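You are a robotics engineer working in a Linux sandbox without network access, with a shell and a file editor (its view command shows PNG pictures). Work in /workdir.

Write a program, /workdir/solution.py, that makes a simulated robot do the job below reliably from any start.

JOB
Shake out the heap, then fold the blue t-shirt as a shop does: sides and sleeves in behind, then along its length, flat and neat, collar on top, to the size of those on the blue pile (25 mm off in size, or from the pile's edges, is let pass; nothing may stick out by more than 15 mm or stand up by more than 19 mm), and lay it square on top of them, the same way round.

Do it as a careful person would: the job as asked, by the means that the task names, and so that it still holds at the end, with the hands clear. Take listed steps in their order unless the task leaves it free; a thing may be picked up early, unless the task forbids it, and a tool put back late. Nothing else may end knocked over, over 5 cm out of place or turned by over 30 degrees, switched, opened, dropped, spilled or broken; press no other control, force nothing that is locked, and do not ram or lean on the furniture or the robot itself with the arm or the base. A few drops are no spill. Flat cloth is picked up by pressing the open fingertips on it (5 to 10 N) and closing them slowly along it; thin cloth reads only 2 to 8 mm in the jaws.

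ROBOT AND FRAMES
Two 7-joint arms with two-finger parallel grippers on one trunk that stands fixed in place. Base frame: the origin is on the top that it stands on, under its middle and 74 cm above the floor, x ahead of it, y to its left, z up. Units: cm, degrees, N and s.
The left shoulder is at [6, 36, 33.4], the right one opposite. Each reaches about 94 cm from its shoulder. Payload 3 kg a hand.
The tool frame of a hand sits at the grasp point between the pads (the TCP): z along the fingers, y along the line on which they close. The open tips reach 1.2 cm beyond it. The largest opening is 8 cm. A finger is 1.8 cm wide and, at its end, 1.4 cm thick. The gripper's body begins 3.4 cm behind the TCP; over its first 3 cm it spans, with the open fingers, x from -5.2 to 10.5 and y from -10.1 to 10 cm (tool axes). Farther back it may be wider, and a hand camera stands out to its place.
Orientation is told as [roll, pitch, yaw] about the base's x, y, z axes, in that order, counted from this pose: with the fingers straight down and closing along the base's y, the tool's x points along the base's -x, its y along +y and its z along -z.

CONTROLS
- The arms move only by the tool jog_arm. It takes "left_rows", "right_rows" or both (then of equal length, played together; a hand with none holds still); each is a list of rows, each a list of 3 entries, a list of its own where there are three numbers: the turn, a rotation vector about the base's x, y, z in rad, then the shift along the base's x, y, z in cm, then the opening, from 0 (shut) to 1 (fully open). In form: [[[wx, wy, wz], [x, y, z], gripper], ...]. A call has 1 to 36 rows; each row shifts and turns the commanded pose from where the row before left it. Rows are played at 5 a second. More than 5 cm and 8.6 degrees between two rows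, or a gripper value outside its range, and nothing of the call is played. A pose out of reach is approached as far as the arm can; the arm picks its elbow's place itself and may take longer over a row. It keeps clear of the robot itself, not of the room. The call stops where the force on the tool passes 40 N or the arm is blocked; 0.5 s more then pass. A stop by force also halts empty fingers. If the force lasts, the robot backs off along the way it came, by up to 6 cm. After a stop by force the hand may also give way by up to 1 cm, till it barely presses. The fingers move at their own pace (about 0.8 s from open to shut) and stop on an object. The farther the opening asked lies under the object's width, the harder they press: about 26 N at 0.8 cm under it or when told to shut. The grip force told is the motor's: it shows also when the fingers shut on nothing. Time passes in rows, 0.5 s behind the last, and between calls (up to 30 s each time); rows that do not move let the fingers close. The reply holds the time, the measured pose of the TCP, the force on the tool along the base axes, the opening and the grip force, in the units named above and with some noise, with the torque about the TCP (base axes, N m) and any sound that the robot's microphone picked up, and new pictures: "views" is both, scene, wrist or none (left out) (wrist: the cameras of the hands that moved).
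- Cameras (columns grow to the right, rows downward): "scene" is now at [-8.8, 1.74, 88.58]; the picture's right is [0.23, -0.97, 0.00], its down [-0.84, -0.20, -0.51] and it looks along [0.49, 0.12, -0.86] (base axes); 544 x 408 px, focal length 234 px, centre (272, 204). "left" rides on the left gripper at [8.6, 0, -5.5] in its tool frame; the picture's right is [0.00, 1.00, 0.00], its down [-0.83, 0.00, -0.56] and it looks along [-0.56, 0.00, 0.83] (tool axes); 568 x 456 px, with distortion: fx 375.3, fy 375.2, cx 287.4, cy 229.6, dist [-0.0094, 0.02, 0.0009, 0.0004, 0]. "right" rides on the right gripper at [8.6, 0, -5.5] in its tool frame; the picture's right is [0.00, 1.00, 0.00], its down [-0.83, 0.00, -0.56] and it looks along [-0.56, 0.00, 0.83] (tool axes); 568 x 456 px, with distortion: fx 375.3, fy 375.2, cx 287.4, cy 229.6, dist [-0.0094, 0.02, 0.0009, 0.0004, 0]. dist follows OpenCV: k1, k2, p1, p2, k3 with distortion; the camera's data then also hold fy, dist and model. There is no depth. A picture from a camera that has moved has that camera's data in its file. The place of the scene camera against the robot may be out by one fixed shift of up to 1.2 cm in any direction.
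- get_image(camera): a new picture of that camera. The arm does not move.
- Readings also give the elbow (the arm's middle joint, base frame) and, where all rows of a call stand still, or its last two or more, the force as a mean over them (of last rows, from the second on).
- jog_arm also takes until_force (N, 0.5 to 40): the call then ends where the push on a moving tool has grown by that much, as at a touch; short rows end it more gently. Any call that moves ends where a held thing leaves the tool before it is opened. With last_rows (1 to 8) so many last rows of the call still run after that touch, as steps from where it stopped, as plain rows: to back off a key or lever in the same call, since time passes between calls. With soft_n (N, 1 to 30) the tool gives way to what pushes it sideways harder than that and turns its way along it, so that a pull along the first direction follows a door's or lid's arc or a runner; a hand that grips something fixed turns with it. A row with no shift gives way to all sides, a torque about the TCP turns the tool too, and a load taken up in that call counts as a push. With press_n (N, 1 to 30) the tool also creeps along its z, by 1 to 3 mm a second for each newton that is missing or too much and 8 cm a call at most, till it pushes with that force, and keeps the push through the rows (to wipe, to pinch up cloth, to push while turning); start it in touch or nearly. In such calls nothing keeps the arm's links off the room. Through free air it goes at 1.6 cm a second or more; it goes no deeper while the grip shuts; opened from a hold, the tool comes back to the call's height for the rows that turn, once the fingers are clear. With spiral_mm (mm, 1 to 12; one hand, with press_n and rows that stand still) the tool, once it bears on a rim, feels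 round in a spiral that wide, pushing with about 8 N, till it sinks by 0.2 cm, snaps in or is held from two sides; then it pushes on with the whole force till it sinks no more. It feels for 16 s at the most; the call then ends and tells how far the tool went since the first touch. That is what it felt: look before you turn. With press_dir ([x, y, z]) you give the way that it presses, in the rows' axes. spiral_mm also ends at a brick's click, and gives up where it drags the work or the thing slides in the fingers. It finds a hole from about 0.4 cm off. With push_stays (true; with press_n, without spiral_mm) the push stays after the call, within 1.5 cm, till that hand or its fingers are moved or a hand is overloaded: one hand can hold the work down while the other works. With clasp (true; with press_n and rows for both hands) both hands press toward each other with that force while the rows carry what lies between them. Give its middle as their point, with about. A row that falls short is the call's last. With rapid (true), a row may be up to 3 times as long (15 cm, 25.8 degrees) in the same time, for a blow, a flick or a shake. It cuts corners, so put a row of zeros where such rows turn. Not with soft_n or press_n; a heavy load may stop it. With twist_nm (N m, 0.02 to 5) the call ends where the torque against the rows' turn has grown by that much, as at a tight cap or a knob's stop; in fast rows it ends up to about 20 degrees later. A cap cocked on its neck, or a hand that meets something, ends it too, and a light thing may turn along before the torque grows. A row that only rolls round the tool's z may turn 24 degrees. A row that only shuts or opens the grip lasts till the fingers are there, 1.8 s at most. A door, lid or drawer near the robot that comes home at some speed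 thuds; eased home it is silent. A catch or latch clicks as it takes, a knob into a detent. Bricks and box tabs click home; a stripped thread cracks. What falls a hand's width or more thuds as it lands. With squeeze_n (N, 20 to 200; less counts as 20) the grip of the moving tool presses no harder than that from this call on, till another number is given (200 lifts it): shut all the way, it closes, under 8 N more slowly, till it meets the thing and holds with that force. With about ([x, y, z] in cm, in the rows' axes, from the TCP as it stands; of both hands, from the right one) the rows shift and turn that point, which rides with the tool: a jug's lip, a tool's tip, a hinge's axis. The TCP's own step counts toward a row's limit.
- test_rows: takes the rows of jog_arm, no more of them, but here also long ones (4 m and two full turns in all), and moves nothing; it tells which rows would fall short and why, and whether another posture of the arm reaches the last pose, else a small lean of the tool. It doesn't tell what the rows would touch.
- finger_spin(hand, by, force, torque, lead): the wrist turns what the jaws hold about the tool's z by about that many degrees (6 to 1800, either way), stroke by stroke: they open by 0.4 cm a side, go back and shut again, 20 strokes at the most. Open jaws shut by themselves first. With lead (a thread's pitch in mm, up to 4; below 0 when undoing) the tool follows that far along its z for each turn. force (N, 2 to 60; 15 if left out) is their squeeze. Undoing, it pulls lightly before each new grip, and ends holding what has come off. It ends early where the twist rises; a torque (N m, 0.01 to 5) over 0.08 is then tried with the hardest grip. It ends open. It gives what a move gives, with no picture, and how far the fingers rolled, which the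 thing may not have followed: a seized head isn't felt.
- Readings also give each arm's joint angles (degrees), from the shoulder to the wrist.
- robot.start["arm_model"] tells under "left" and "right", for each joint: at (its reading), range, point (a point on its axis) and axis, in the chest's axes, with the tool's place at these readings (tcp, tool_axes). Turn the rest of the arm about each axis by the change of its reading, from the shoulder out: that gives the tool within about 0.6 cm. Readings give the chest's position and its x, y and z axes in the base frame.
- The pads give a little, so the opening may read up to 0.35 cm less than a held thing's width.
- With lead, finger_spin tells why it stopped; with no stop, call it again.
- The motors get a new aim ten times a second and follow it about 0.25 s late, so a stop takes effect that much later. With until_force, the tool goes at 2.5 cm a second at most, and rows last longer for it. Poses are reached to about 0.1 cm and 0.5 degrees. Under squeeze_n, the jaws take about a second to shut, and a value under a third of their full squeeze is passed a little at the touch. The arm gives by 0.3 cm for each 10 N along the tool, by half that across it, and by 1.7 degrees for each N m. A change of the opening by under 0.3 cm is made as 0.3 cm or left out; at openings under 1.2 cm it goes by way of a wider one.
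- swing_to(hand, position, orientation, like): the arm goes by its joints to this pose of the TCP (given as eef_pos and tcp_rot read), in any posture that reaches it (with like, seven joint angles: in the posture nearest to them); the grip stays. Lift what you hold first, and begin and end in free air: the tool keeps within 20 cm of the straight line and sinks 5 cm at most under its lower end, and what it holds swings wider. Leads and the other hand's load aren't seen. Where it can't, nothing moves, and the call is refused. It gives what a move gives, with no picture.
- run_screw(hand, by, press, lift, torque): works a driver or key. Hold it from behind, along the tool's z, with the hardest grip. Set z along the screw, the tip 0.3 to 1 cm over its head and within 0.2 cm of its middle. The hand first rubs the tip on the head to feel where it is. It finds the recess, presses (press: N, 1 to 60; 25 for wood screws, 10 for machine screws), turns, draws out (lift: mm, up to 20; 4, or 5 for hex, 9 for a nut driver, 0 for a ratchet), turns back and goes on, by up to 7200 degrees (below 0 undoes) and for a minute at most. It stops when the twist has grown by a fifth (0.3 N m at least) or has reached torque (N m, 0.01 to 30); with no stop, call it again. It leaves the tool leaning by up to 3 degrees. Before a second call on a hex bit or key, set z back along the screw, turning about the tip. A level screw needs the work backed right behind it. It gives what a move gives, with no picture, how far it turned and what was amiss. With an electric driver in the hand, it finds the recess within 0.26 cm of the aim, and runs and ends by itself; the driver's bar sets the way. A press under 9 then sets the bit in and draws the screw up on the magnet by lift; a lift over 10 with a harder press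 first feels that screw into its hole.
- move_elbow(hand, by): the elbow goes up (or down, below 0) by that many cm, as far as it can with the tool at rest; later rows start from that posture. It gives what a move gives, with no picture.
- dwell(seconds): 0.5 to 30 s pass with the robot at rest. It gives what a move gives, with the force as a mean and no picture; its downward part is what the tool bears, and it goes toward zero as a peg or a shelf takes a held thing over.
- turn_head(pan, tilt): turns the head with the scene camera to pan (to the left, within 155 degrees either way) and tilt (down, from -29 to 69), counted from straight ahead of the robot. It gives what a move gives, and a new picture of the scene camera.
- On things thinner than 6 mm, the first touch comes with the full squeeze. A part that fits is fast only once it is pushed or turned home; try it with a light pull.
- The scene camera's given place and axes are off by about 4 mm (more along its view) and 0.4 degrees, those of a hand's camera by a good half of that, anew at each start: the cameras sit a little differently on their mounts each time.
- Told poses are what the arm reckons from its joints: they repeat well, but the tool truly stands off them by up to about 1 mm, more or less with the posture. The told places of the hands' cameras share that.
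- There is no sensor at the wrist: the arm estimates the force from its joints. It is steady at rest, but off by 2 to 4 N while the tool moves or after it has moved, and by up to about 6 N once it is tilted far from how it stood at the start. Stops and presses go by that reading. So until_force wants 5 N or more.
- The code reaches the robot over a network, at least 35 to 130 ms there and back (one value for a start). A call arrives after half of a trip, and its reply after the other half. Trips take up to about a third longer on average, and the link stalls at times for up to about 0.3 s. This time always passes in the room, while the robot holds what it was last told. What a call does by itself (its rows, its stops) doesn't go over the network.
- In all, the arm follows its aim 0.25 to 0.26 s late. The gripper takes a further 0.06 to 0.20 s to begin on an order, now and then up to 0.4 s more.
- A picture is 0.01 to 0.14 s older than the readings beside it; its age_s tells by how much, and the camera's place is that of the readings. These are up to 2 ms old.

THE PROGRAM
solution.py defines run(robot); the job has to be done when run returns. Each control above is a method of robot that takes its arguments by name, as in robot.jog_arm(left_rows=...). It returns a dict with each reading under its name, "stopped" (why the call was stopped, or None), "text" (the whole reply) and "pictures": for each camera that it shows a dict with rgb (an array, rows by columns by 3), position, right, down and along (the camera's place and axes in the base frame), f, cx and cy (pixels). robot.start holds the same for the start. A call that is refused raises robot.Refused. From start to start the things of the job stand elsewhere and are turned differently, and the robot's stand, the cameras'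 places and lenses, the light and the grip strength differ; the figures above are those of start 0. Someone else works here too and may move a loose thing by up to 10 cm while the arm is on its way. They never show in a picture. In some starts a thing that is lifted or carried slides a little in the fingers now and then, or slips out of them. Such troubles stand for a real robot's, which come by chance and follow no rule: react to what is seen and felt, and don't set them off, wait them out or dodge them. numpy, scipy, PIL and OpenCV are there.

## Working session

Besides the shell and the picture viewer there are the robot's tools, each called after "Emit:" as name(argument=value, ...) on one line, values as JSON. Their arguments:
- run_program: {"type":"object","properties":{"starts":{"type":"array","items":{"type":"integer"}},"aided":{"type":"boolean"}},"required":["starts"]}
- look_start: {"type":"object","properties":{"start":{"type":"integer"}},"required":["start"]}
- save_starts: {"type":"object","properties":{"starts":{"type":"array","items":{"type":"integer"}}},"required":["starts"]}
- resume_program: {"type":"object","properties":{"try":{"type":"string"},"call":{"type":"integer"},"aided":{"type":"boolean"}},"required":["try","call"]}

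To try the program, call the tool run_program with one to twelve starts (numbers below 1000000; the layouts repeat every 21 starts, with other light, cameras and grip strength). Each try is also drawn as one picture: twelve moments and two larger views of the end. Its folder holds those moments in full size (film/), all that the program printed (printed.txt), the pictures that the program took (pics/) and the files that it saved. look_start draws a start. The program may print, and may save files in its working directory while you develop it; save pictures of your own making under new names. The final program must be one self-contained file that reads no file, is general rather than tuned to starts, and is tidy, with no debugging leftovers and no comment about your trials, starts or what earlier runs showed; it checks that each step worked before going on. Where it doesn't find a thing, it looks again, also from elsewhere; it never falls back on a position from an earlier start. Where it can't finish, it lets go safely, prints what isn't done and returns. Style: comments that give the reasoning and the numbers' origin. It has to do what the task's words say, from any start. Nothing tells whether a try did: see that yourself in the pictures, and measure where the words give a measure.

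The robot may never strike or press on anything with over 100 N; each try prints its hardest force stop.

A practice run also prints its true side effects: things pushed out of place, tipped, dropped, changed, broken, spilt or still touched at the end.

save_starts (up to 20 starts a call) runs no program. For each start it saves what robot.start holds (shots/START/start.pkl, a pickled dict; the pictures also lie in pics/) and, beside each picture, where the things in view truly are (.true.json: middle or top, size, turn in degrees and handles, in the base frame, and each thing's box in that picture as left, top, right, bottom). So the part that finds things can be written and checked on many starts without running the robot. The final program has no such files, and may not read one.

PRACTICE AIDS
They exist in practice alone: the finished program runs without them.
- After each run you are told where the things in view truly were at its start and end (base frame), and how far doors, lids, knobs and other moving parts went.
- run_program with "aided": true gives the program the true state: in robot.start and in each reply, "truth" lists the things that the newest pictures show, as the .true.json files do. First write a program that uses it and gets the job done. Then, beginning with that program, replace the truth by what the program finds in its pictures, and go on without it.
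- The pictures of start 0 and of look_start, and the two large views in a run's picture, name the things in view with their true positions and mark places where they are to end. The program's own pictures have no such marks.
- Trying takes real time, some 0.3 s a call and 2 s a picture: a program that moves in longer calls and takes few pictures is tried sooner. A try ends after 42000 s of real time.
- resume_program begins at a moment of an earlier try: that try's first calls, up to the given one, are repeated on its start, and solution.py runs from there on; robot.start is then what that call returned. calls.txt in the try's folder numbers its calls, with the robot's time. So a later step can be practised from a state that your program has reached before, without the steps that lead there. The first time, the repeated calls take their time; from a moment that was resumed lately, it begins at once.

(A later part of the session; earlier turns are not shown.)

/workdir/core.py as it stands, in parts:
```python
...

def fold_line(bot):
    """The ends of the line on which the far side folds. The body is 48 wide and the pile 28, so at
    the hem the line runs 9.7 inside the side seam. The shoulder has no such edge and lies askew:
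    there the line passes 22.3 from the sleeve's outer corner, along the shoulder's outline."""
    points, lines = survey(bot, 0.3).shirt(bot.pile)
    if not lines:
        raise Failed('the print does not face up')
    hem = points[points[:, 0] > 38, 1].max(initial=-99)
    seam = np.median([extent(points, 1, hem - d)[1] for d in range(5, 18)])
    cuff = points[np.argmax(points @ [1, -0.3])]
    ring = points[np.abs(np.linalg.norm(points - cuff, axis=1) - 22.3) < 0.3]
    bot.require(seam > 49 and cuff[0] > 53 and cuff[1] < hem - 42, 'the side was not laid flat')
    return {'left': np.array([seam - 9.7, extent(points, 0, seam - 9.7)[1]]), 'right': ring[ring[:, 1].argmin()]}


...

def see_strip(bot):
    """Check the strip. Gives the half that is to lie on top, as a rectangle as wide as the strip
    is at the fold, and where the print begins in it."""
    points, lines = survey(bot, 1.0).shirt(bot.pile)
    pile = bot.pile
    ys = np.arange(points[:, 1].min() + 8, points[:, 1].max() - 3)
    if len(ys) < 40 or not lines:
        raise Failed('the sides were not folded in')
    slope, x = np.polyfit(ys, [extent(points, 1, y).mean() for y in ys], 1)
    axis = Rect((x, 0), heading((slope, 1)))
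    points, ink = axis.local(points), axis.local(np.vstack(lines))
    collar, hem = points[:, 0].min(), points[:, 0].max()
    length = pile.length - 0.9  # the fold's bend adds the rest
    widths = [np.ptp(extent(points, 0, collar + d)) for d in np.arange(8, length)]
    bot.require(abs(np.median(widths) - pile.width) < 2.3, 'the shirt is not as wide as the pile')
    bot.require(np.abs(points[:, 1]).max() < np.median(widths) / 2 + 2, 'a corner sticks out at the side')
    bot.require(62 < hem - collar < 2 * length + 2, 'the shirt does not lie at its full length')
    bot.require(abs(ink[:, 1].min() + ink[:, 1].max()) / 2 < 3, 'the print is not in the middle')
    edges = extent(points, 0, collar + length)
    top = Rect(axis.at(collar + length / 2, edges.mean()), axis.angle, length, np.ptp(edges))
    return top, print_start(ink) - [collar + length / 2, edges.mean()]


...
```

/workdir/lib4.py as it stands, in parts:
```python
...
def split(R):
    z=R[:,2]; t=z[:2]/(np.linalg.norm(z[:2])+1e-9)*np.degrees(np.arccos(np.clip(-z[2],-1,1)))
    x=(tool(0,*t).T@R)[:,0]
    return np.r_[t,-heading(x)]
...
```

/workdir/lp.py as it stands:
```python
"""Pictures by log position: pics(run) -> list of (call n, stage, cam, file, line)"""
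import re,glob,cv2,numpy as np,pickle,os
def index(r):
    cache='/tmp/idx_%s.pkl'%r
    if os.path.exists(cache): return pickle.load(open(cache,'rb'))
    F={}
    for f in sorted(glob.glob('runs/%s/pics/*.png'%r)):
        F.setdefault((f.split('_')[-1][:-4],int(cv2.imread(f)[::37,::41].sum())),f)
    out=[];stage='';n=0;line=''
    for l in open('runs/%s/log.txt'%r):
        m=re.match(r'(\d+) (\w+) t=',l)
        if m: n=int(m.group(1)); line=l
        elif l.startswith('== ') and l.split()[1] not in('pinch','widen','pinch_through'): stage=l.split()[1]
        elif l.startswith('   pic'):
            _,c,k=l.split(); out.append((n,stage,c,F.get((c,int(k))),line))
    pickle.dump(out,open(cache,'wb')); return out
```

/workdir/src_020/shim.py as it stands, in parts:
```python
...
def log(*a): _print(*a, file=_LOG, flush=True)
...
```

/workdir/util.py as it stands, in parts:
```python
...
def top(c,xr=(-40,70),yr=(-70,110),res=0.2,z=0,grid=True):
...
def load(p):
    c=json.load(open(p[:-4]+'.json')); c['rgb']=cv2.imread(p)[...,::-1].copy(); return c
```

View /tmp/m.png

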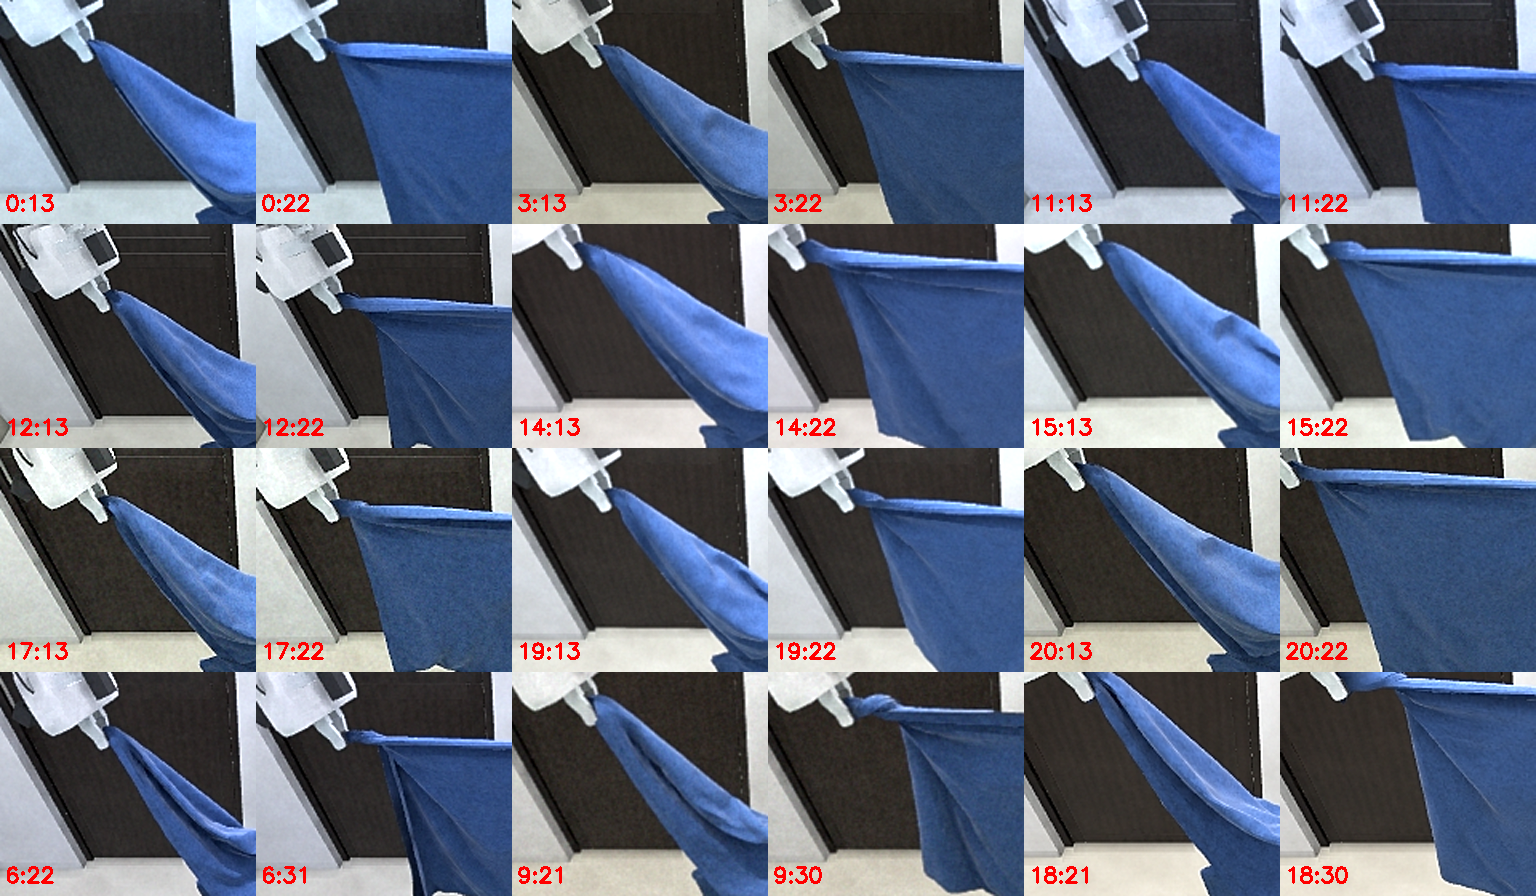

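```bash
cd /workdir; for s in 0 11 14 15 19 3 6 12 17 20; do echo "--- $s"; ./lg 020_start$s 300 | awk '/^== fold_sides/{p=1} /^== see_strip/{exit} p' | grep -E "^(   truth|[0-9]+ jog|--> (widen|fold_line|pinch_t))" | awk '/^--> fold_line/{print} /^--> pinch_t/{print;p=1} p&&/truth/{print substr($0,1,105)} p&&/^--> widen/' ; done; python3 - <<'EOF'
import cv2,numpy as np,glob
from lp import index
from util import *
rows=[]
for s in (0,14,19,3,12,20):
    I=index('020_start%d'%s)
    sc=[x for x in I if x[2]=='scene' and x[1]=='fold_line' and x[3]]
    lay=[x for x in I if x[1]=='fold_line' and x[2]=='left'][0]
    st=[x for x in I if x[1]=='see_strip' and x[2]=='left'][0]
    x=sc[-3]
    im=cv2.resize(cv2.imread(x[3])[40:240,130:420],None,fx=1.25,fy=1.25,interpolation=cv2.INTER_CUBIC); im=np.clip(im*1.5,0,255).astype(np.uint8); cv2.putText(im,'%d:%d'%(s,x[0]),(5,210),0,.7,(0,0,255),2)
    rows.append(np.hstack([np.clip(1.4*top(load(lay[3]),(12,62),(-40,30),.2,.3)[:250],0,255).astype(np.uint8),im,np.clip(1.4*top(load(st[3]),(12,62),(-42,32),.2,1)[:250],0,255).astype(np.uint8)]))
cv2.imwrite('/tmp/m.png',np.vstack(rows))
EOF
```

```text
--- 0
--> fold_line {'left': array([48.8,20.5]),'right': array([ 36.5,-36.5])} 
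--> pinch_through 0 [0.35,0.32]
   truth [[50.9,25.0,43.2],[45.0,25.4,16.4],[47.9,-27.8,2.6],[54.2,-25.3,32.6]] [49.4,-34.9,39.5] 0.15 52
   truth [[52.4,26.7,43.6],[45.1,25.5,16.2],[44.8,-24.8,3.9],[53.2,-23.5,35.2]] [49.5,-37.1,38.6] 0.13 52
--> widen 63.24 
   truth [[47.4,26.7,0.4],[32.8,25.6,0.2],[46.8,-23.9,0.1],[39.2,-25.9,0.5]] [40.3,-37.8,0.2] 0.48 3.1 [[
   truth [[47.3,26.8,0.4],[32.7,25.6,0.2],[46.9,-23.4,0.1],[39.2,-25.5,0.5]] [40.5,-37.2,0.2] 0.5 3.1 [[5
--- 11
--> fold_line {'left': array([47.,23.]),'right': array([ 35.8,-33. ])} 
--> pinch_through 0 [0.35,0.26]
   truth [[49.7,24.5,40.7],[46.3,23.7,18.6],[48.3,-28.9,6.1],[52.8,-28.7,28.5]] [46.7,-35.0,43.0] 0.15 52
   truth [[51.3,26.3,40.7],[47.1,23.6,18.2],[48.3,-27.6,6.7],[52.1,-26.8,30.0]] [45.9,-39.2,42.6] 0.1 52.
--> widen 63.17 
   truth [[43.2,26.7,0.2],[33.7,24.1,0.2],[46.9,-28.0,0.1],[32.3,-26.9,0.6]] [44.3,-39.7,0.4] 0.48 3.0 [[
   truth [[43.3,26.5,0.2],[33.7,24.1,0.2],[46.9,-27.7,0.1],[32.3,-26.9,0.7]] [44.4,-39.6,0.2] 0.49 2.7 [[
--- 14
--> fold_line {'left': array([47.5,22. ]),'right': array([ 36.2,-34.2])} 
--> pinch_through 0 [0.41,0.24]
   truth [[52.3,24.2,42.0],[47.1,25.2,19.1],[44.1,-26.3,4.3],[57.4,-26.6,31.5]] [50.0,-34.2,39.1] 0.18 52
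   truth [[52.9,26.4,42.4],[47.2,25.0,18.5],[43.1,-23.8,6.3],[53.6,-25.9,32.4]] [49.5,-37.4,38.6] 0.14 53
--> widen 63.31 
   truth [[46.1,26.4,0.6],[35.6,24.9,0.1],[46.5,-22.4,0.1],[34.1,-26.5,1.4]] [39.7,-37.5,0.3] 0.47 3.5 [[
   truth [[46.6,24.9,0.5],[36.3,24.3,0.1],[46.6,-22.6,0.1],[34.1,-26.6,1.4]] [39.5,-37.6,0.2] 0.48 3.2 [[
--- 15
--> fold_line {'left': array([47.5,22. ]),'right': array([ 37.2,-34.8])} 
--> pinch_through 0 [0.38,0.22]
   truth [[48.1,24.8,42.2],[45.8,24.8,21.6],[45.0,-24.7,2.0],[56.0,-23.1,31.9]] [48.1,-35.4,37.3] 0.17 52
   truth [[50.6,26.8,41.3],[46.1,26.2,20.8],[44.6,-22.0,3.6],[53.5,-26.5,32.3]] [47.8,-38.1,36.8] 0.14 52
--> widen 63.379999999999995 
   truth [[44.6,26.9,0.2],[32.9,26.5,0.2],[47.0,-20.4,0.1],[35.6,-27.1,0.9]] [38.9,-38.4,0.2] 0.49 3.4 [[
   truth [[44.9,25.9,0.2],[33.3,26.0,0.2],[47.1,-20.6,0.1],[35.6,-27.3,0.9]] [38.8,-38.6,0.2] 0.49 3.4 [[
--- 19
--> fold_line {'left': array([48. ,21.5]),'right': array([ 37. ,-34.5])} 
--> pinch_through 0 [0.31,0.32]
   truth [[51.2,23.6,42.1],[47.1,23.8,19.5],[44.4,-28.7,6.4],[53.2,-29.6,29.0]] [50.2,-34.6,40.8] 0.17 53
   truth [[50.8,26.3,41.6],[46.9,23.8,18.9],[45.1,-26.0,7.3],[52.1,-27.4,31.9]] [48.8,-38.9,40.3] 0.14 52
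--> widen 63.199999999999996 
   truth [[44.4,26.3,0.5],[36.9,24.0,0.2],[46.1,-24.6,0.1],[34.4,-27.6,0.8]] [41.9,-39.1,0.2] 0.49 3.8 [[
   truth [[44.5,26.1,0.5],[36.9,24.0,0.2],[46.1,-24.3,0.1],[34.4,-27.4,0.8]] [41.6,-38.9,0.2] 0.51 3.7 [[
--- 3
--> fold_line {'left': array([46.5,23. ]),'right': array([ 37.8,-35.5])} 
--> pinch_through 0 [0.37,0.3]
   truth [[50.5,24.0,41.9],[44.8,24.9,17.2],[46.3,-28.6,3.9],[57.8,-27.8,33.9]] [48.1,-34.0,40.3] 0.18 53
   truth [[52.3,26.0,43.1],[46.5,24.8,16.6],[45.7,-25.9,4.5],[51.4,-28.4,32.8]] [48.3,-36.1,40.2] 0.14 53
--> widen 63.27 
   truth [[46.2,26.1,0.4],[28.5,24.6,0.1],[47.1,-26.7,0.2],[34.8,-28.6,1.2]] [41.0,-36.3,0.4] 0.5 3.6 [[5
   truth [[46.1,26.2,0.4],[28.5,24.6,0.1],[47.1,-26.1,0.2],[34.9,-28.2,1.3]] [41.0,-36.0,0.2] 0.51 4.1 [[
--- 6
--> fold_line {'left': array([47.3,19.2]),'right': array([ 36.2,-37. ])} 
--> pinch_through 1 [0.38,0.57]
   truth [[49.4,25.0,38.3],[44.9,24.4,21.6],[45.4,-28.8,7.1],[51.1,-30.4,28.9]] [48.6,-32.4,44.1] 0.14 53
   truth [[52.3,26.1,37.9],[46.1,25.8,20.4],[44.7,-26.1,7.9],[50.1,-28.4,29.7]] [48.6,-36.5,43.7] 0.1 53.
--> widen 61.879999999999995 
   truth [[40.5,26.8,0.7],[29.8,25.8,0.2],[46.4,-25.7,0.1],[31.7,-28.8,0.7]] [45.0,-37.2,0.2] 0.49 3.9 [[
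   truth [[40.5,26.7,0.6],[29.8,25.8,0.2],[46.4,-25.7,0.1],[31.7,-28.7,0.7]] [45.0,-37.4,0.3] 0.49 2.6 [[
--- 12
--> fold_line {'left': array([48.5,20. ]),'right': array([ 37.8,-34. ])} 
--> pinch_through 0 [0.35,0.25]
   truth [[47.7,25.0,43.1],[48.8,19.6,18.5],[45.3,-25.2,2.6],[57.5,-25.4,33.9]] [51.3,-32.8,37.6] 0.17 52
   truth [[50.3,26.2,42.5],[49.7,23.5,18.4],[43.5,-21.1,4.9],[52.2,-26.9,33.7]] [49.2,-36.6,36.9] 0.13 52
--> widen 62.26 
   truth [[48.3,27.0,0.2],[30.3,25.0,0.1],[45.2,-20.9,0.1],[40.1,-26.8,1.4]] [38.2,-36.5,0.2] 0.48 3.9 [[
   truth [[49.5,24.0,0.2],[30.4,24.8,0.1],[45.2,-20.9,0.1],[40.0,-26.7,1.4]] [37.7,-36.6,0.2] 0.5 3.5 [[5
--- 17
--> fold_line {'left': array([46.5,23.5]),'right': array([ 36. ,-32.2])} 
--> pinch_through 0 [0.35,0.31]
   truth [[47.9,24.3,40.2],[46.7,23.2,22.6],[41.7,-28.9,8.9],[53.6,-29.1,29.6]] [49.9,-31.8,42.0] 0.17 53
   truth [[49.4,25.5,40.3],[44.9,23.5,22.0],[42.6,-25.5,10.3],[52.8,-27.9,30.9]] [49.5,-36.0,42.1] 0.15 5
--> widen 63.22 
   truth [[43.4,25.6,0.2],[28.8,24.0,0.2],[37.6,-25.4,0.5],[32.9,-28.0,1.9]] [42.6,-37.7,0.5] 0.51 4.3 [[
   truth [[43.4,25.8,0.2],[28.8,24.1,0.2],[37.7,-24.9,0.5],[33.0,-27.6,1.8]] [42.9,-37.0,0.2] 0.52 4.1 [[
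--- 20
--> fold_line {'left': array([48.8,23.2]),'right': array([ 37.5,-33.5])} 
--> pinch_through 0 [0.37,0.27]
   truth [[50.6,23.2,42.1],[46.6,22.8,16.6],[42.2,-29.9,5.6],[56.2,-27.9,32.7]] [47.4,-35.2,39.9] 0.18 53
   truth [[52.7,25.6,43.2],[45.9,22.6,16.5],[43.5,-27.3,6.2],[51.6,-29.2,32.8]] [48.0,-37.8,39.3] 0.15 53
--> widen 63.32000000000001 
   truth [[45.4,25.9,0.2],[25.7,22.3,0.2],[45.6,-27.1,0.1],[34.8,-28.9,2.1]] [40.4,-37.4,0.2] 0.52 4.3 [[
   truth [[45.5,25.1,0.2],[25.7,22.3,0.2],[45.7,-27.1,0.1],[34.8,-28.8,2.1]] [40.3,-37.3,0.2] 0.52 4.3 [[
```

View /tmp/m.png

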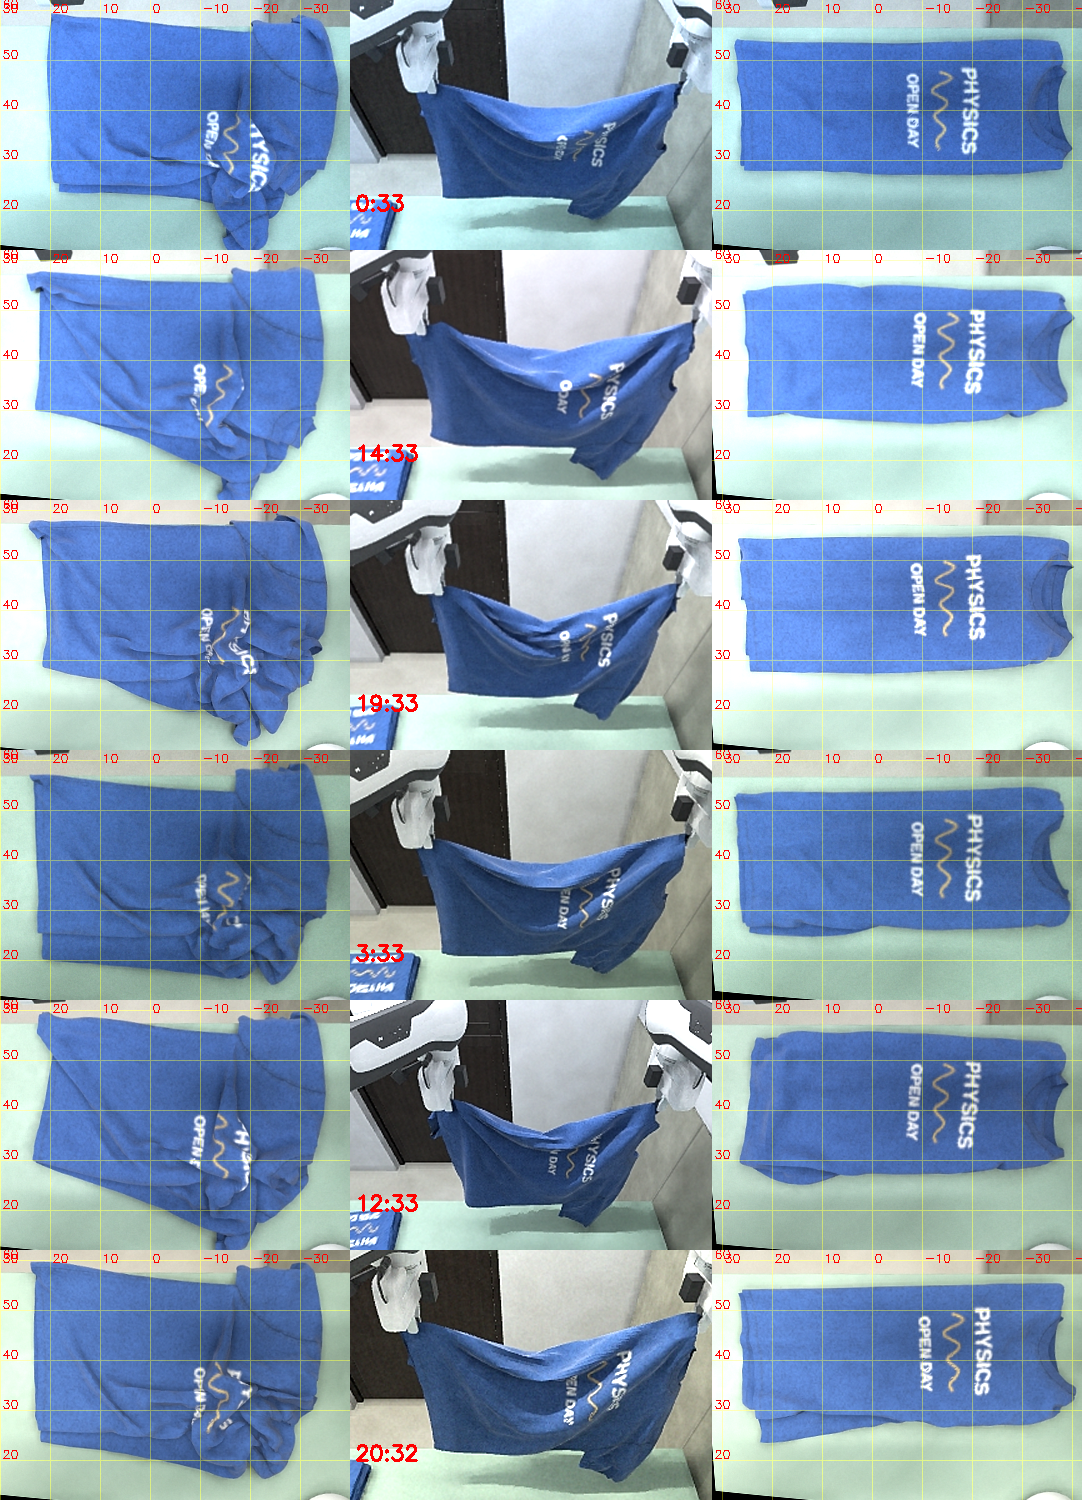

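```bash
cd /workdir; awk '/^== change_corner right 0.6 41.0/{p=1} p' runs/020_start18/log.txt | grep -v "   pic" | grep -v "^  *\[" | head -44 | sed 's/, /,/g' | cut -c1-260; grep -n "^6[0-9] \|^7[0-9] " runs/020_start18/calls.txt | head -5 | cut -c1-300; cat runs/020_start18/printed.txt | tail -22 | cut -c1-200
```

```text
== change_corner right 0.6 41.0
97 jog_arm t=320.2 real=31 L [50.01,30.63,17.03] [-15,-10,-89] 0.4 F [-1.8,0.5,1.0] E [17,35,64] R [49.98,-30.64,16.93] [15,-10,89] 0.47 F [-1.6,-0.7,-1.6] E [17,-35,64] 
   truth [[44.8,-13.0,8.0],[50.0,28.4,15.5],[41.3,-13.1,1.0],[24.0,-24.7,2.0]] [50.8,-30.7,13.1] 0.26 18.5 [[49.6,32.0,15.7],[22.4,-24.4,0.5],[49.6,-34.2,6.0],[50.2,31.4,17.5]] [45.4,-7.1,6.8]
98 jog_arm t=323.6 real=27 L [50.02,30.67,17.02] [-15,-10,-89] 0.4 F [-1.1,1.4,1.2] E [17,35,64] R [36.1,0.46,31.96] [17,17,82] 7.96 F [-1.8,-1.0,-0.8] E [13,-29,65] 
   truth [[45.0,-8.1,1.4],[50.1,28.6,15.5],[41.5,-9.5,1.0],[25.4,-23.4,2.0]] [55.7,-23.8,1.0] 0.3 18.4 [[49.7,32.0,15.7],[23.4,-22.9,1.0],[52.0,-29.5,0.5],[51.1,29.8,17.8]] [46.0,-2.9,2.9]
== pinch {'right': ([np.float64(52.03343312206766),np.float64(27.557832143656608),1.3],array([[-0.9,-0.5, 0. ],
99 jog_arm t=324.9 real=12 L [50.04,30.72,17.04] [-15,-10,-89] 0.4 F [0.5,1.9,1.0] E [17,35,64] R [44.43,14.76,19.65] [1,6,53] 7.96 F [-1.3,0.0,-0.4] E [22,-21,58] 
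   truth [[45.0,-8.1,1.4],[50.1,28.6,15.5],[41.5,-9.5,1.0],[25.4,-23.4,2.0]] [55.7,-23.8,1.0] 0.3 18.5 [[49.7,32.1,15.7],[23.4,-22.9,1.0],[52.0,-29.5,0.5],[51.1,29.8,17.8]] [46.0,-2.9,2.9]
PRINT Taking hold again: a hand did not get where it was sent
== take_lowest left
100 jog_arm t=329.1 real=41 L [50.04,22.69,32.64] [-15,-10,-89] 0.4 F [1.6,2.0,0.6] E [13,47,63] R [44.41,14.83,19.68] [1,6,53] 7.96 F [-0.8,-1.0,0.2] E [22,-21,58] 
   truth [[45.8,-4.2,1.4],[50.1,20.7,31.0],[42.4,-5.5,0.9],[26.0,-19.1,2.0]] [56.2,-20.6,1.0] 0.27 34.0 [[49.7,24.0,31.3],[24.0,-18.6,1.0],[54.4,-25.5,0.2],[51.1,21.8,33.4]] [46.7,-1.1,6.3]
PRINT Taking hold again: a hand did not get where it was sent
== withdraw
101 jog_arm t=329.9 real=8 L [50.04,22.69,32.64] [-15,-10,-89] 0.4 F [1.7,1.8,0.7] E [13,47,63] R [44.41,14.83,19.67] [1,6,53] 7.96 F [-0.8,-0.9,-0.1] E [22,-21,58] 
   truth [[45.8,-4.2,1.4],[50.1,20.7,31.0],[42.4,-5.5,0.9],[26.0,-19.1,2.0]] [56.2,-20.6,1.0] 0.27 34.0 [[49.7,24.0,31.3],[24.0,-18.6,1.0],[54.4,-25.5,0.2],[51.1,21.8,33.4]] [46.7,-1.1,6.3]
102 jog_arm t=331.4 real=14 L [50.04,22.67,32.62] [-15,-10,-89] 7.99 F [1.7,2.1,1.2] E [13,47,63] R [44.41,14.83,19.68] [1,6,53] 7.96 F [-0.7,-0.9,0.0] E [22,-21,58] 
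   truth [[45.8,-4.3,1.4],[47.5,31.0,0.2],[42.4,-5.5,1.0],[26.0,-19.1,2.0]] [56.2,-20.5,1.0] 0.32 5.1 [[48.4,35.9,0.6],[24.0,-18.6,1.0],[54.4,-25.4,0.2],[54.7,28.6,1.2]] [46.8,0.7,1.6]
103 swing_to t=335.4 real=6 L [50.02,22.61,32.64] [-15,-10,-89] 7.99 F [-0.6,0.6,0.0] E [10,35,66] R [44.4,14.83,19.67] [1,6,53] 7.96 F [-0.9,-0.6,-0.1] E [22,-21,58] 
   truth [[45.8,-4.3,1.4],[47.5,31.0,0.2],[42.4,-5.5,1.0],[26.0,-19.1,2.0]] [56.2,-20.5,1.0] 0.32 5.1 [[48.4,35.9,0.6],[24.0,-18.6,1.0],[54.4,-25.4,0.2],[54.7,28.6,1.2]] [46.8,0.7,1.6]
104 jog_arm t=336.2 real=1 L [50.06,22.74,32.6] [-15,-10,-88] 7.99 F [-0.5,-0.2,0.1] E [10,35,66] R [44.35,14.79,21.96] [1,5,53] 7.96 F [-0.4,-0.7,-0.4] E [21,-22,58] 
   truth [[45.8,-4.3,1.4],[47.5,31.0,0.2],[42.4,-5.5,1.0],[26.0,-19.1,2.0]] [56.2,-20.5,1.0] 0.32 5.1 [[48.4,35.9,0.6],[24.0,-18.6,1.0],[54.4,-25.4,0.2],[54.7,28.6,1.2]] [46.8,0.7,1.6]
105 swing_to REFUSED swing_to was refused: it found no way there; nothing moved
106 swing_to t=338.1 real=1 L [50.06,22.7,32.57] [-15,-10,-88] 7.99 F [-0.5,0.4,0.1] E [10,35,66] R [55.05,-26.61,31.43] [0,0,0] 7.96 F [-2.1,0.6,-0.1] E [10,-35,66] 
   truth [[45.8,-4.3,1.4],[47.5,31.0,0.2],[42.4,-5.5,1.0],[26.0,-19.1,2.0]] [56.2,-20.5,1.0] 0.32 5.1 [[48.4,35.9,0.6],[24.0,-18.6,1.0],[54.4,-25.4,0.2],[54.7,28.6,1.2]] [46.8,0.7,1.6]
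107 swing_to t=341.3 real=2 L [54.16,18.31,36.39] [0,0,0] 7.99 F [-0.3,2.7,1.1] E [10,34,66] R [55.07,-26.56,31.47] [0,0,0] 7.96 F [-0.8,0.7,0.5] E [10,-35,66] 
   truth [[45.8,-4.3,1.4],[47.5,31.0,0.2],[42.4,-5.5,1.0],[26.0,-19.1,2.0]] [56.2,-20.5,1.0] 0.32 5.1 [[48.4,35.9,0.6],[24.0,-18.6,1.0],[54.4,-25.4,0.2],[54.7,28.6,1.2]] [46.8,0.7,1.6]
== pick_up
108 jog_arm t=344.3 real=3 L [42.94,0.02,51.03] [-9,27,-5] 7.99 F [0.6,2.0,0.0] E [15,30,64] R [49.99,-37.94,25.97] [10,0,90] 7.96 F [-1.9,-0.8,-1.2] E [10,-37,66] 
   truth [[45.8,-4.3,1.4],[47.5,31.0,0.2],[42.4,-5.5,1.0],[26.0,-19.1,2.0]] [56.2,-20.5,1.0] 0.32 5.1 [[48.4,35.9,0.6],[24.0,-18.6,1.0],[54.4,-25.4,0.2],[54.7,28.6,1.2]] [46.8,0.7,1.6]
109 jog_arm t=347.4 real=2 L [47.12,41.95,40.02] [0,0,-90] 7.99 F [0.1,1.2,-0.3] E [0,40,65] R [40.08,-12.11,27.99] [0,0,-22] 7.96 F [-0.7,-0.8,0.3] E [1,-33,66] 
   truth [[45.8,-4.3,1.4],[47.5,31.0,0.2],[42.4,-5.5,1.0],[26.0,-19.1,2.0]] [56.2,-20.5,1.0] 0.32 5.1 [[48.4,35.9,0.6],[24.0,-18.6,1.0],[54.4,-25.4,0.2],[54.7,28.6,1.2]] [46.8,0.7,1.6]
110 jog_arm t=349.4 real=1 L [47.1,42.01,40.04] [0,0,-90] 7.99 F [0.4,-0.3,1.1] E [-1,41,65] R [50.28,31.96,20.04] [17,-3,-23] 7.96 F [0.1,0.3,-0.2] E [26,-15,48] 
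   truth [[45.8,-4.3,1.4],[47.5,31.0,0.2],[42.4,-5.5,1.0],[26.0,-19.1,2.0]] [56.2,-20.5,1.0] 0.32 5.1 [[48.4,35.9,0.6],[24.0,-18.6,1.0],[54.4,-25.4,0.2],[54.7,28.6,1.2]] [46.8,0.7,1.6]
== pinch {'right': ([np.float64(50.409613470527006),np.float64(31.966837320556877),1.45],array([[-0.9, 0.4, 0. ],
111 jog_arm t=351.1 real=1 L [47.12,41.91,40.03] [0,0,-90] 7.99 F [0.6,0.0,1.5] E [0,40,65] R [50.44,31.98,8.61] [20,-22,-30] 7.96 F [1.9,1.3,-1.2] E [24,-10,43] 
   truth [[45.8,-4.3,1.4],[47.5,31.0,0.2],[42.4,-5.5,1.0],[26.0,-19.1,2.0]] [56.2,-20.5,1.0] 0.32 5.1 [[48.4,35.9,0.6],[24.0,-18.6,1.0],[54.4,-25.4,0.2],[54.7,28.6,1.2]] [46.8,0.7,1.6]
112 jog_arm t=353.2 real=12 L [47.11,41.91,40.03] [0,0,-90] 7.99 F [0.6,0.1,1.6] E [0,40,65] R [50.35,32.13,4.06] [1,-20,-23] 7.96 F [-0.1,-0.5,-0.3] E [22,-8,29] 
   truth [[45.8,-4.3,1.4],[47.5,31.0,0.2],[42.4,-5.5,1.0],[26.0,-19.1,2.0]] [56.2,-20.5,1.0] 0.32 5.1 [[48.4,35.9,0.6],[24.0,-18.6,1.0],[54.4,-25.4,0.2],[54.7,28.6,1.2]] [46.8,0.7,1.6]
--> pinch None r [50.4 32.1  4.1] 7.96 -0.3
== take_lowest right
113 jog_arm t=356.3 real=12 L [47.01,42.06,40.03] [0,0,-90] 7.99 F [0.8,0.3,0.8] E [-1,40,65] R [50.42,23.03,32.92] [1,-20,-23] 0.0 F [1.3,0.8,-1.0] E [22,-17,55] 
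   truth [[45.8,-4.3,1.4],[47.5,31.0,0.2],[42.4,-5.5,1.0],[26.0,-19.1,2.0]] [56.2,-20.5,1.0] 0.32 5.1 [[48.4,35.9,0.6],[24.0,-18.6,1.0],[54.4,-25.4,0.2],[54.7,28.6,1.2]] [46.8,0.7,1.6]
PRINT Taking hold again: a hand did not get where it was sent
60:60 200.4 s jog_arm
61:61 204.1 s jog_arm
62:62 206.0 s jog_arm
63:63 208.5 s jog_arm
64:64 212.7 s jog_arm
 35 t=121 fold_line {'left': array([46. , 15.8]), 'right': array([ 37.2, -34.5])} 
 43 t=140 pinch_through 1 [0.58, 0.32]
FLAW the hem was not caught by both layers
Attempt 1 failed: the hem was not caught by both layers
Taking hold again: the left hand has no cloth
Taking hold again: a hand did not get where it was sent
Taking hold again: a hand did not get where it was sent
Taking hold again: a hand did not get where it was sent
Taking hold again: the right hand has no cloth
Taking hold again: the right hand has no cloth
Taking hold again: the right hand has no cloth
Taking hold again: a hand did not get where it was sent
Attempt 2 failed: the shirt could not be shaken out
Not done: the shirt is not folded and laid on the pile
```

```bash
cd /workdir; python3 - <<'EOF'
import cv2,numpy as np,glob
from lp import index
from util import *
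ims=[]
for s in (9,18):
    I=index('020_start%d'%s)
    L=open('runs/020_start%d/log.txt'%s).read().split('\n')
    k=[i for i,x in enumerate(I) if x[1]=='fold_line'][-1]
    I=I[k:]
    for i,x in enumerate(I[:-1]):
        if not x[3]: continue
        if x[1]=='hold_up' and I[i+1][1]!='hold_up':
            im=cv2.resize(cv2.imread(x[3])[30:260,120:430],(256,190)); 
        elif x[2] in('left','right') and x[1] in('take_lowest','change_corner') and (x[1]=='change_corner' or '7.9' in x[4].split(' R ')[x[2]=='right'] or '8.0 F' in x[4].split(' R ')[x[2]=='right']):
            im=cv2.resize(top(load(x[3]),(10,65),(-37,37),.25,.5),(256,190))
        else: continue
        im=np.clip(im*1.4,0,255).astype(np.uint8); cv2.putText(im,'%d:%d %s'%(s,x[0],x[1][:6]+x[2][0]),(5,180),0,.6,(0,0,255),2); ims.append(im)
while len(ims)%6: ims.append(ims[0]*0)
cv2.imwrite('/tmp/m.png',np.vstack([np.hstack(ims[i:i+6]) for i in range(0,len(ims),6)]))
EOF
```

```text
(no output)
```

View /tmp/m.png

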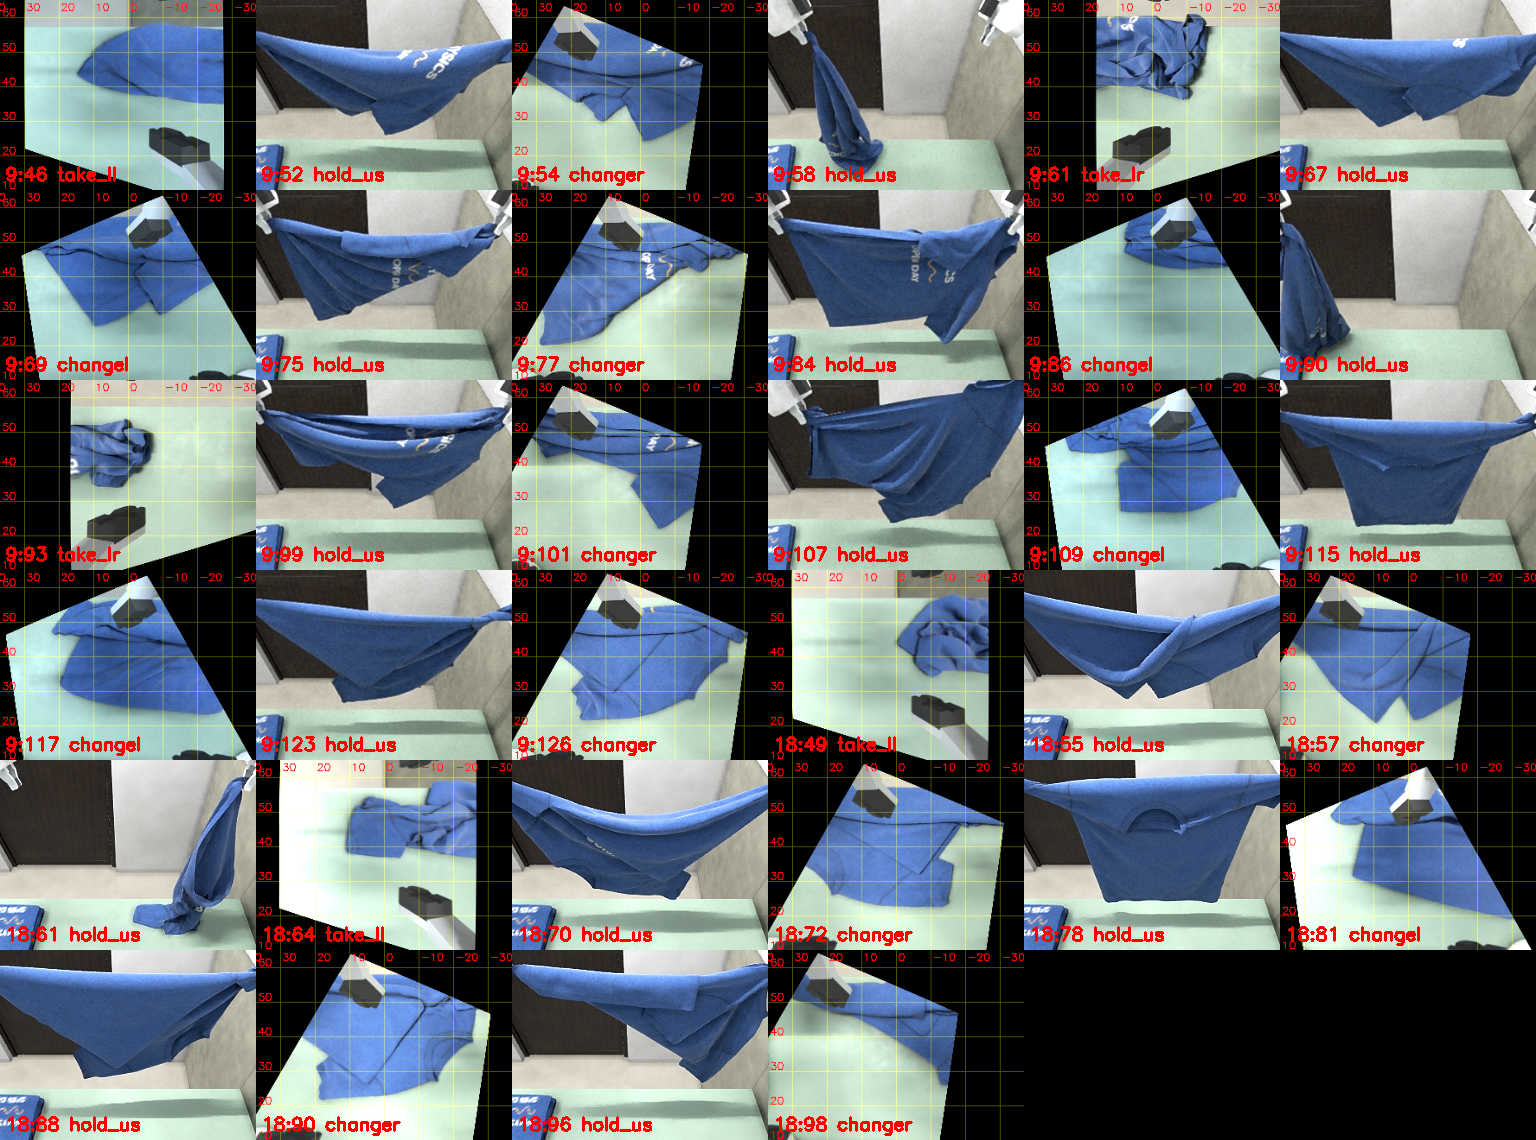

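```bash
cd /workdir; ls t; cat t/see.py | head -60; cat t/sub.py; cat t/dry_s.py; cat holds.py | head -50; ls runs | cut -d_ -f1 | sort | uniq -c | tr '\n' ' '
```

```text
cuff.py
cuff17.py
d10.py
d9.py
dry.py
dry2.py
dry3.py
dry_s.py
e1.py
hl.py
log.txt
plan.py
plan2.py
see.py
strips.py
sub.py
import sys,re,glob,time,pickle; sys.path.insert(0,'/workdir')
import numpy as np, core
from core import *
from util import load
from ov import overviews
from picks import pics
np.set_printoptions(precision=1,suppress=True)
Rect.__repr__=lambda s:'Rect(%.1f %.1f a=%.1f %.1fx%.1f)'%(*s.centre,s.angle,s.length,s.width)
class Fake(Bot):
    def __init__(s,state,left=None): s.state=state; s.flaws=[]; s.pile=None; s.left=left; s.grip=both(lambda h:0); s.looks=[]
    def move(s,**k):
        if k.get('views'): s.state={'pictures':{'left':s.left}}; s.looks.append(np.round(k['left'][0][:2]) if isinstance(k['left'],tuple) else None)
if __name__=='__main__':
  for k in range(12):
    r='014_start%d'%k; b=Fake({'pictures':{'scene':load('runs/%s/pics/001_scene.png'%r)}},load('runs/%s/pics/002_left.png'%r))
    t=time.time(); b.pile=find_pile(b); print(k,b.pile,b.looks,'%.2fs'%(time.time()-t),fit_outline(View(b.left,PILE_TOP).cloth,b.pile))
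    O=overviews(r)
    for f,c in zip((fold_line,see_strip),O):
        b.left=c; b.flaws=[]; t=time.time()
        try: print('   ',f.__name__,f(b),b.flaws,'%.2fs'%(time.time()-t))
        except Failed as e: print('   ',f.__name__,'FAILED',e)
    L=open('runs/%s/log.txt'%r).read().split('\n'); H=[]
    for l in L:
        m=re.match(r'(\d+) (\w+) t=([\d.]+) real=(\d+) L (\[.*?\]) .* R (\[.*?\]) ',l)
        if m: last=(eval(m[5]),eval(m[6]))
        if l.startswith('hang'): H.append((l[:40],last))
    for name,(A,B) in H:
        best=None
        for f in pics(r,'scene'):
            b.state={'pictures':{'scene':load(f)},'left_eef_pos':A,'right_eef_pos':B}
            try: top,d,ink=hanging_outline(b)
            except Failed: continue
            sc=top[3:8].sum()+top[-8:-3].sum()
            if best is None or sc<best[0]: best=(sc,np.median(top[35:66]),ink,d[5::10])
        print('   ',name,'sag %.1f ink %.3f'%best[1:3],best[3])
  b=Fake({},load('runs/016_start3/pics/074_left.png')); b.pile=Rect((35.1,51.9),1.7,35.3,27.6)
  print(see_packet(b,Rect((40,-25),90,34.3,25)),b.flaws)
  b=Fake({},load('runs/016_start3/pics/107_left.png')); b.pile=Rect((32.4,32.5),64.3,35.3,27.6)
  check_stack(b,np.array([2.0,0])); print(b.flaws)
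def sub(f,a,b):
    f='/workdir/src/'+{'a':'a_robot.py','b':'b_see.py','c':'c_pile.py','d':'d_cloth.py'}.get(f,f)
    s=open(f).read(); assert s.count(a)==1,(f,a,s.count(a)); open(f,'w').write(s.replace(a,b))
import sys,time,pickle,copy; sys.path.insert(0,'/workdir')
import numpy as np, cv2, solution as core
from solution import both,Rect,MAP,heading,HANDS
from mock import Mock
np.set_printoptions(precision=1,suppress=True,linewidth=200)
Rect.__repr__=lambda s:'Rect(%.1f %.1f a=%.1f %.1fx%.1f)'%(*s.centre,s.angle,s.length,s.width)
W={'shirt':None,'ink':None,'pile':None,'hangs':[]}
def disc(c,r): return np.linalg.norm(MAP-c,axis=2)<r
def box(r): return r.outside(MAP)<0
def spike(a,b,w=8):
    a,b=np.array(a,float),np.array(b,float); r=Rect(a,heading(b-a)); q=r.local(MAP); L=np.linalg.norm(b-a)
    return (q[...,0]>0)&(np.abs(q[...,1])<w*(1-q[...,0]/L))
def fake(picture,points):
    p=W['pile']; cloth=box(p); ink=box(Rect(p.at(8,0),p.angle,13,15))
    if W['shirt'] is not None: cloth=cloth|W['shirt']
    if W['ink'] is not None: ink=ink|W['ink']
    return cloth,ink
core.cloth_and_ink=fake
def before(name,f):
    g=getattr(core,name)
    def w(bot,*a,**k):
        if not QUIET: print('==',name,a if name in('push','take_lowest','change_corner') else '')
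        m.stage=name; f(bot,*a,**k); return g(bot,*a,**k)
    setattr(core,name,w)
def after(name,f):
    g=getattr(core,name)
    def w(bot,*a,**k):
        r=g(bot,*a,**k); f(bot,*a,**k); return r
    setattr(core,name,w)
def S(shirt,ink=None): W['shirt'],W['ink']=shirt,ink
before('pick_up',lambda b:S(disc((43,10),9)|spike((43,10),TIP)))
before('take_lowest',lambda b,h:S(spike((46,-25),(47,3)) if h=='right' else spike((46,10),(48,-20))))
before('change_corner',lambda b,h,t,d:S(disc((40,0),12)|spike((40,0),(17,10) if h=='right' and t>0 else (24,-9) if h=='right' else (31,13))))
before('hold_up',lambda b:W.update(now=W['hangs'].pop(0)))
before('lay_face_up',lambda b:0)
before("fold_sides",lambda b:S(box(Rect((42,-6),90,58,30)),box(Rect((30,-10),90,2.5,14))))
before('see_strip',lambda b:S(box(Rect((40,-8),90,68,27)),box(Rect((40,-16),90,13,15))))
before('fold_length',lambda b,t:0)
before('see_packet',lambda b,t:S(box(Rect((40,-25.3),90,33.5,27))))
before('draw_onto_pile',lambda b,p:0)
before('check_stack',lambda b,p:S(None))
before('clear_pile',lambda b:0)
before('slide_pile',lambda b,p:0)
def pushed(b,f):
    p=b.pile; W['pile']=p.moved(p.centre+RNG.normal(0,NOISE,2),p.angle+RNG.normal(0,3*NOISE)); print('   push',f,'->',W['pile'])
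after('slide_pile',pushed)
H={'diagonal':(78,[2,8,16,40,43,42,41,37,31,22],0),'mirrored':(78,[2,8,16,40,43,42,41,37,31,22][::-1],0),'sleeves':(68,[6,40,55,54,53,52,51,50,49,50],.04),'sleeves-':(68,[6,40,55,54,53,52,51,50,49,50],0),'side':(58,[40,41,43,46,47,49,52,67,64,54],.04),'side-':(58,[40,41,43,46,47,49,52,67,64,54],0),'other':(45,[60]*10,0),'short':(68,[26]*10,0),'tangled':(68,[20]*10,0),'left':(58,[54,64,67,52,49,47,46,43,41,40],0)}
_widen=core.widen
core.widen=lambda b,span,**k:_widen(b,min(span,H[W['now']][0]) if span>70 else span,**k)
def outline(bot):
    s,d,i=H[W['now']]; return np.interp(np.arange(101),np.arange(5,100,10),d),i
core.hanging_outline=outline
class M(Mock):
    def jog_arm(s,**k):
        import io,contextlib
        f=io.StringIO()
        with contextlib.redirect_stdout(f): r=Mock.jog_arm(s,**k)
        for l in f.getvalue().splitlines(): print(s.stage if QUIET else '',l)
        return r
def go(home,hangs,shot=0,tip=(29,17),quiet=True,noise=0,seed=0):
    global m,QUIET,TIP,NOISE,RNG
    QUIET,TIP,NOISE,RNG=quiet,tip,noise,np.random.default_rng(seed)
    W.update(pile=Rect(*home,35.2,27.5),hangs=list(hangs),shirt=None,ink=None)
    m=M(pickle.load(open('/workdir/shots/%d/start.pkl'%shot,'rb')),quiet); m.stage='start'
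    t=time.process_time(); core.run(m); print('  home',home,'end',W['pile'],'t=%.0f cpu=%.0f'%(m.t,time.process_time()-t))
if __name__=='__main__':
    go(((35.1,51.9),1.7),['diagonal','side'],quiet=False)
"""All hold_up results of a run with their scene picture (matched by the logged outline)."""
import re,sys,glob,os,json,pickle
import numpy as np
sys.path.insert(0,'/workdir/t')
from util import load
def holds(r):
    cache='runs/%s/holds.pkl'%r
    if os.path.exists(cache): return pickle.load(open(cache,'rb'))
    from see import Fake,hanging_outline,Failed
    out=[]; last=None; lastT=None; off=0
    for l in open('runs/%s/log.txt'%r):
        m=re.match(r'(\d+) (\w+) t=([\d.]+) real=(\d+) L (\[.*?\]) .* R (\[.*?\]) ',l)
        if m: last=(int(m[1]),eval(m[5]),eval(m[6]))
        if l.startswith('   truth'):
            a=re.findall(r'-?\d+\.\d+',l); lastT=np.array(a[:15],float).reshape(5,3)
        if l.startswith('--> hold_up'):
            prof=np.array(eval(re.search(r'array\((\[.*?\])\)',l)[1])); best=None
            for k in range(last[0]+off-2,last[0]+off+16):
                f='runs/%s/pics/%03d_scene.png'%(r,k)
                if not os.path.exists(f): continue
                b=Fake({'pictures':{'scene':load(f)},'left_eef_pos':last[1],'right_eef_pos':last[2]})
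                try: e=np.abs(hanging_outline(b)[1][5::10].astype(int)-prof).sum()
                except Failed: continue
                if best is None or e<best[0]: best=(e,k,f)
                if e==0: break
            off=best[1]-last[0]
            out.append(dict(n=last[0],L=last[1],R=last[2],T=lastT,line=l.strip(),f=best[2],err=best[0]))
    pickle.dump(out,open(cache,'wb'))
    return out
if __name__=='__main__':
    for s in sys.argv[2:]: print(s,[(h['n'],h['f'][-13:-10],h['err']) for h in holds('%s_start%s'%(sys.argv[1],s))])
      1 002       1 003       2 004       8 005       3 006      12 007       4 008      12 009      12 010       1 011       1 012      12 013      12 014       1 015       1 016      12 017      12 018      12 019      12 020 
```

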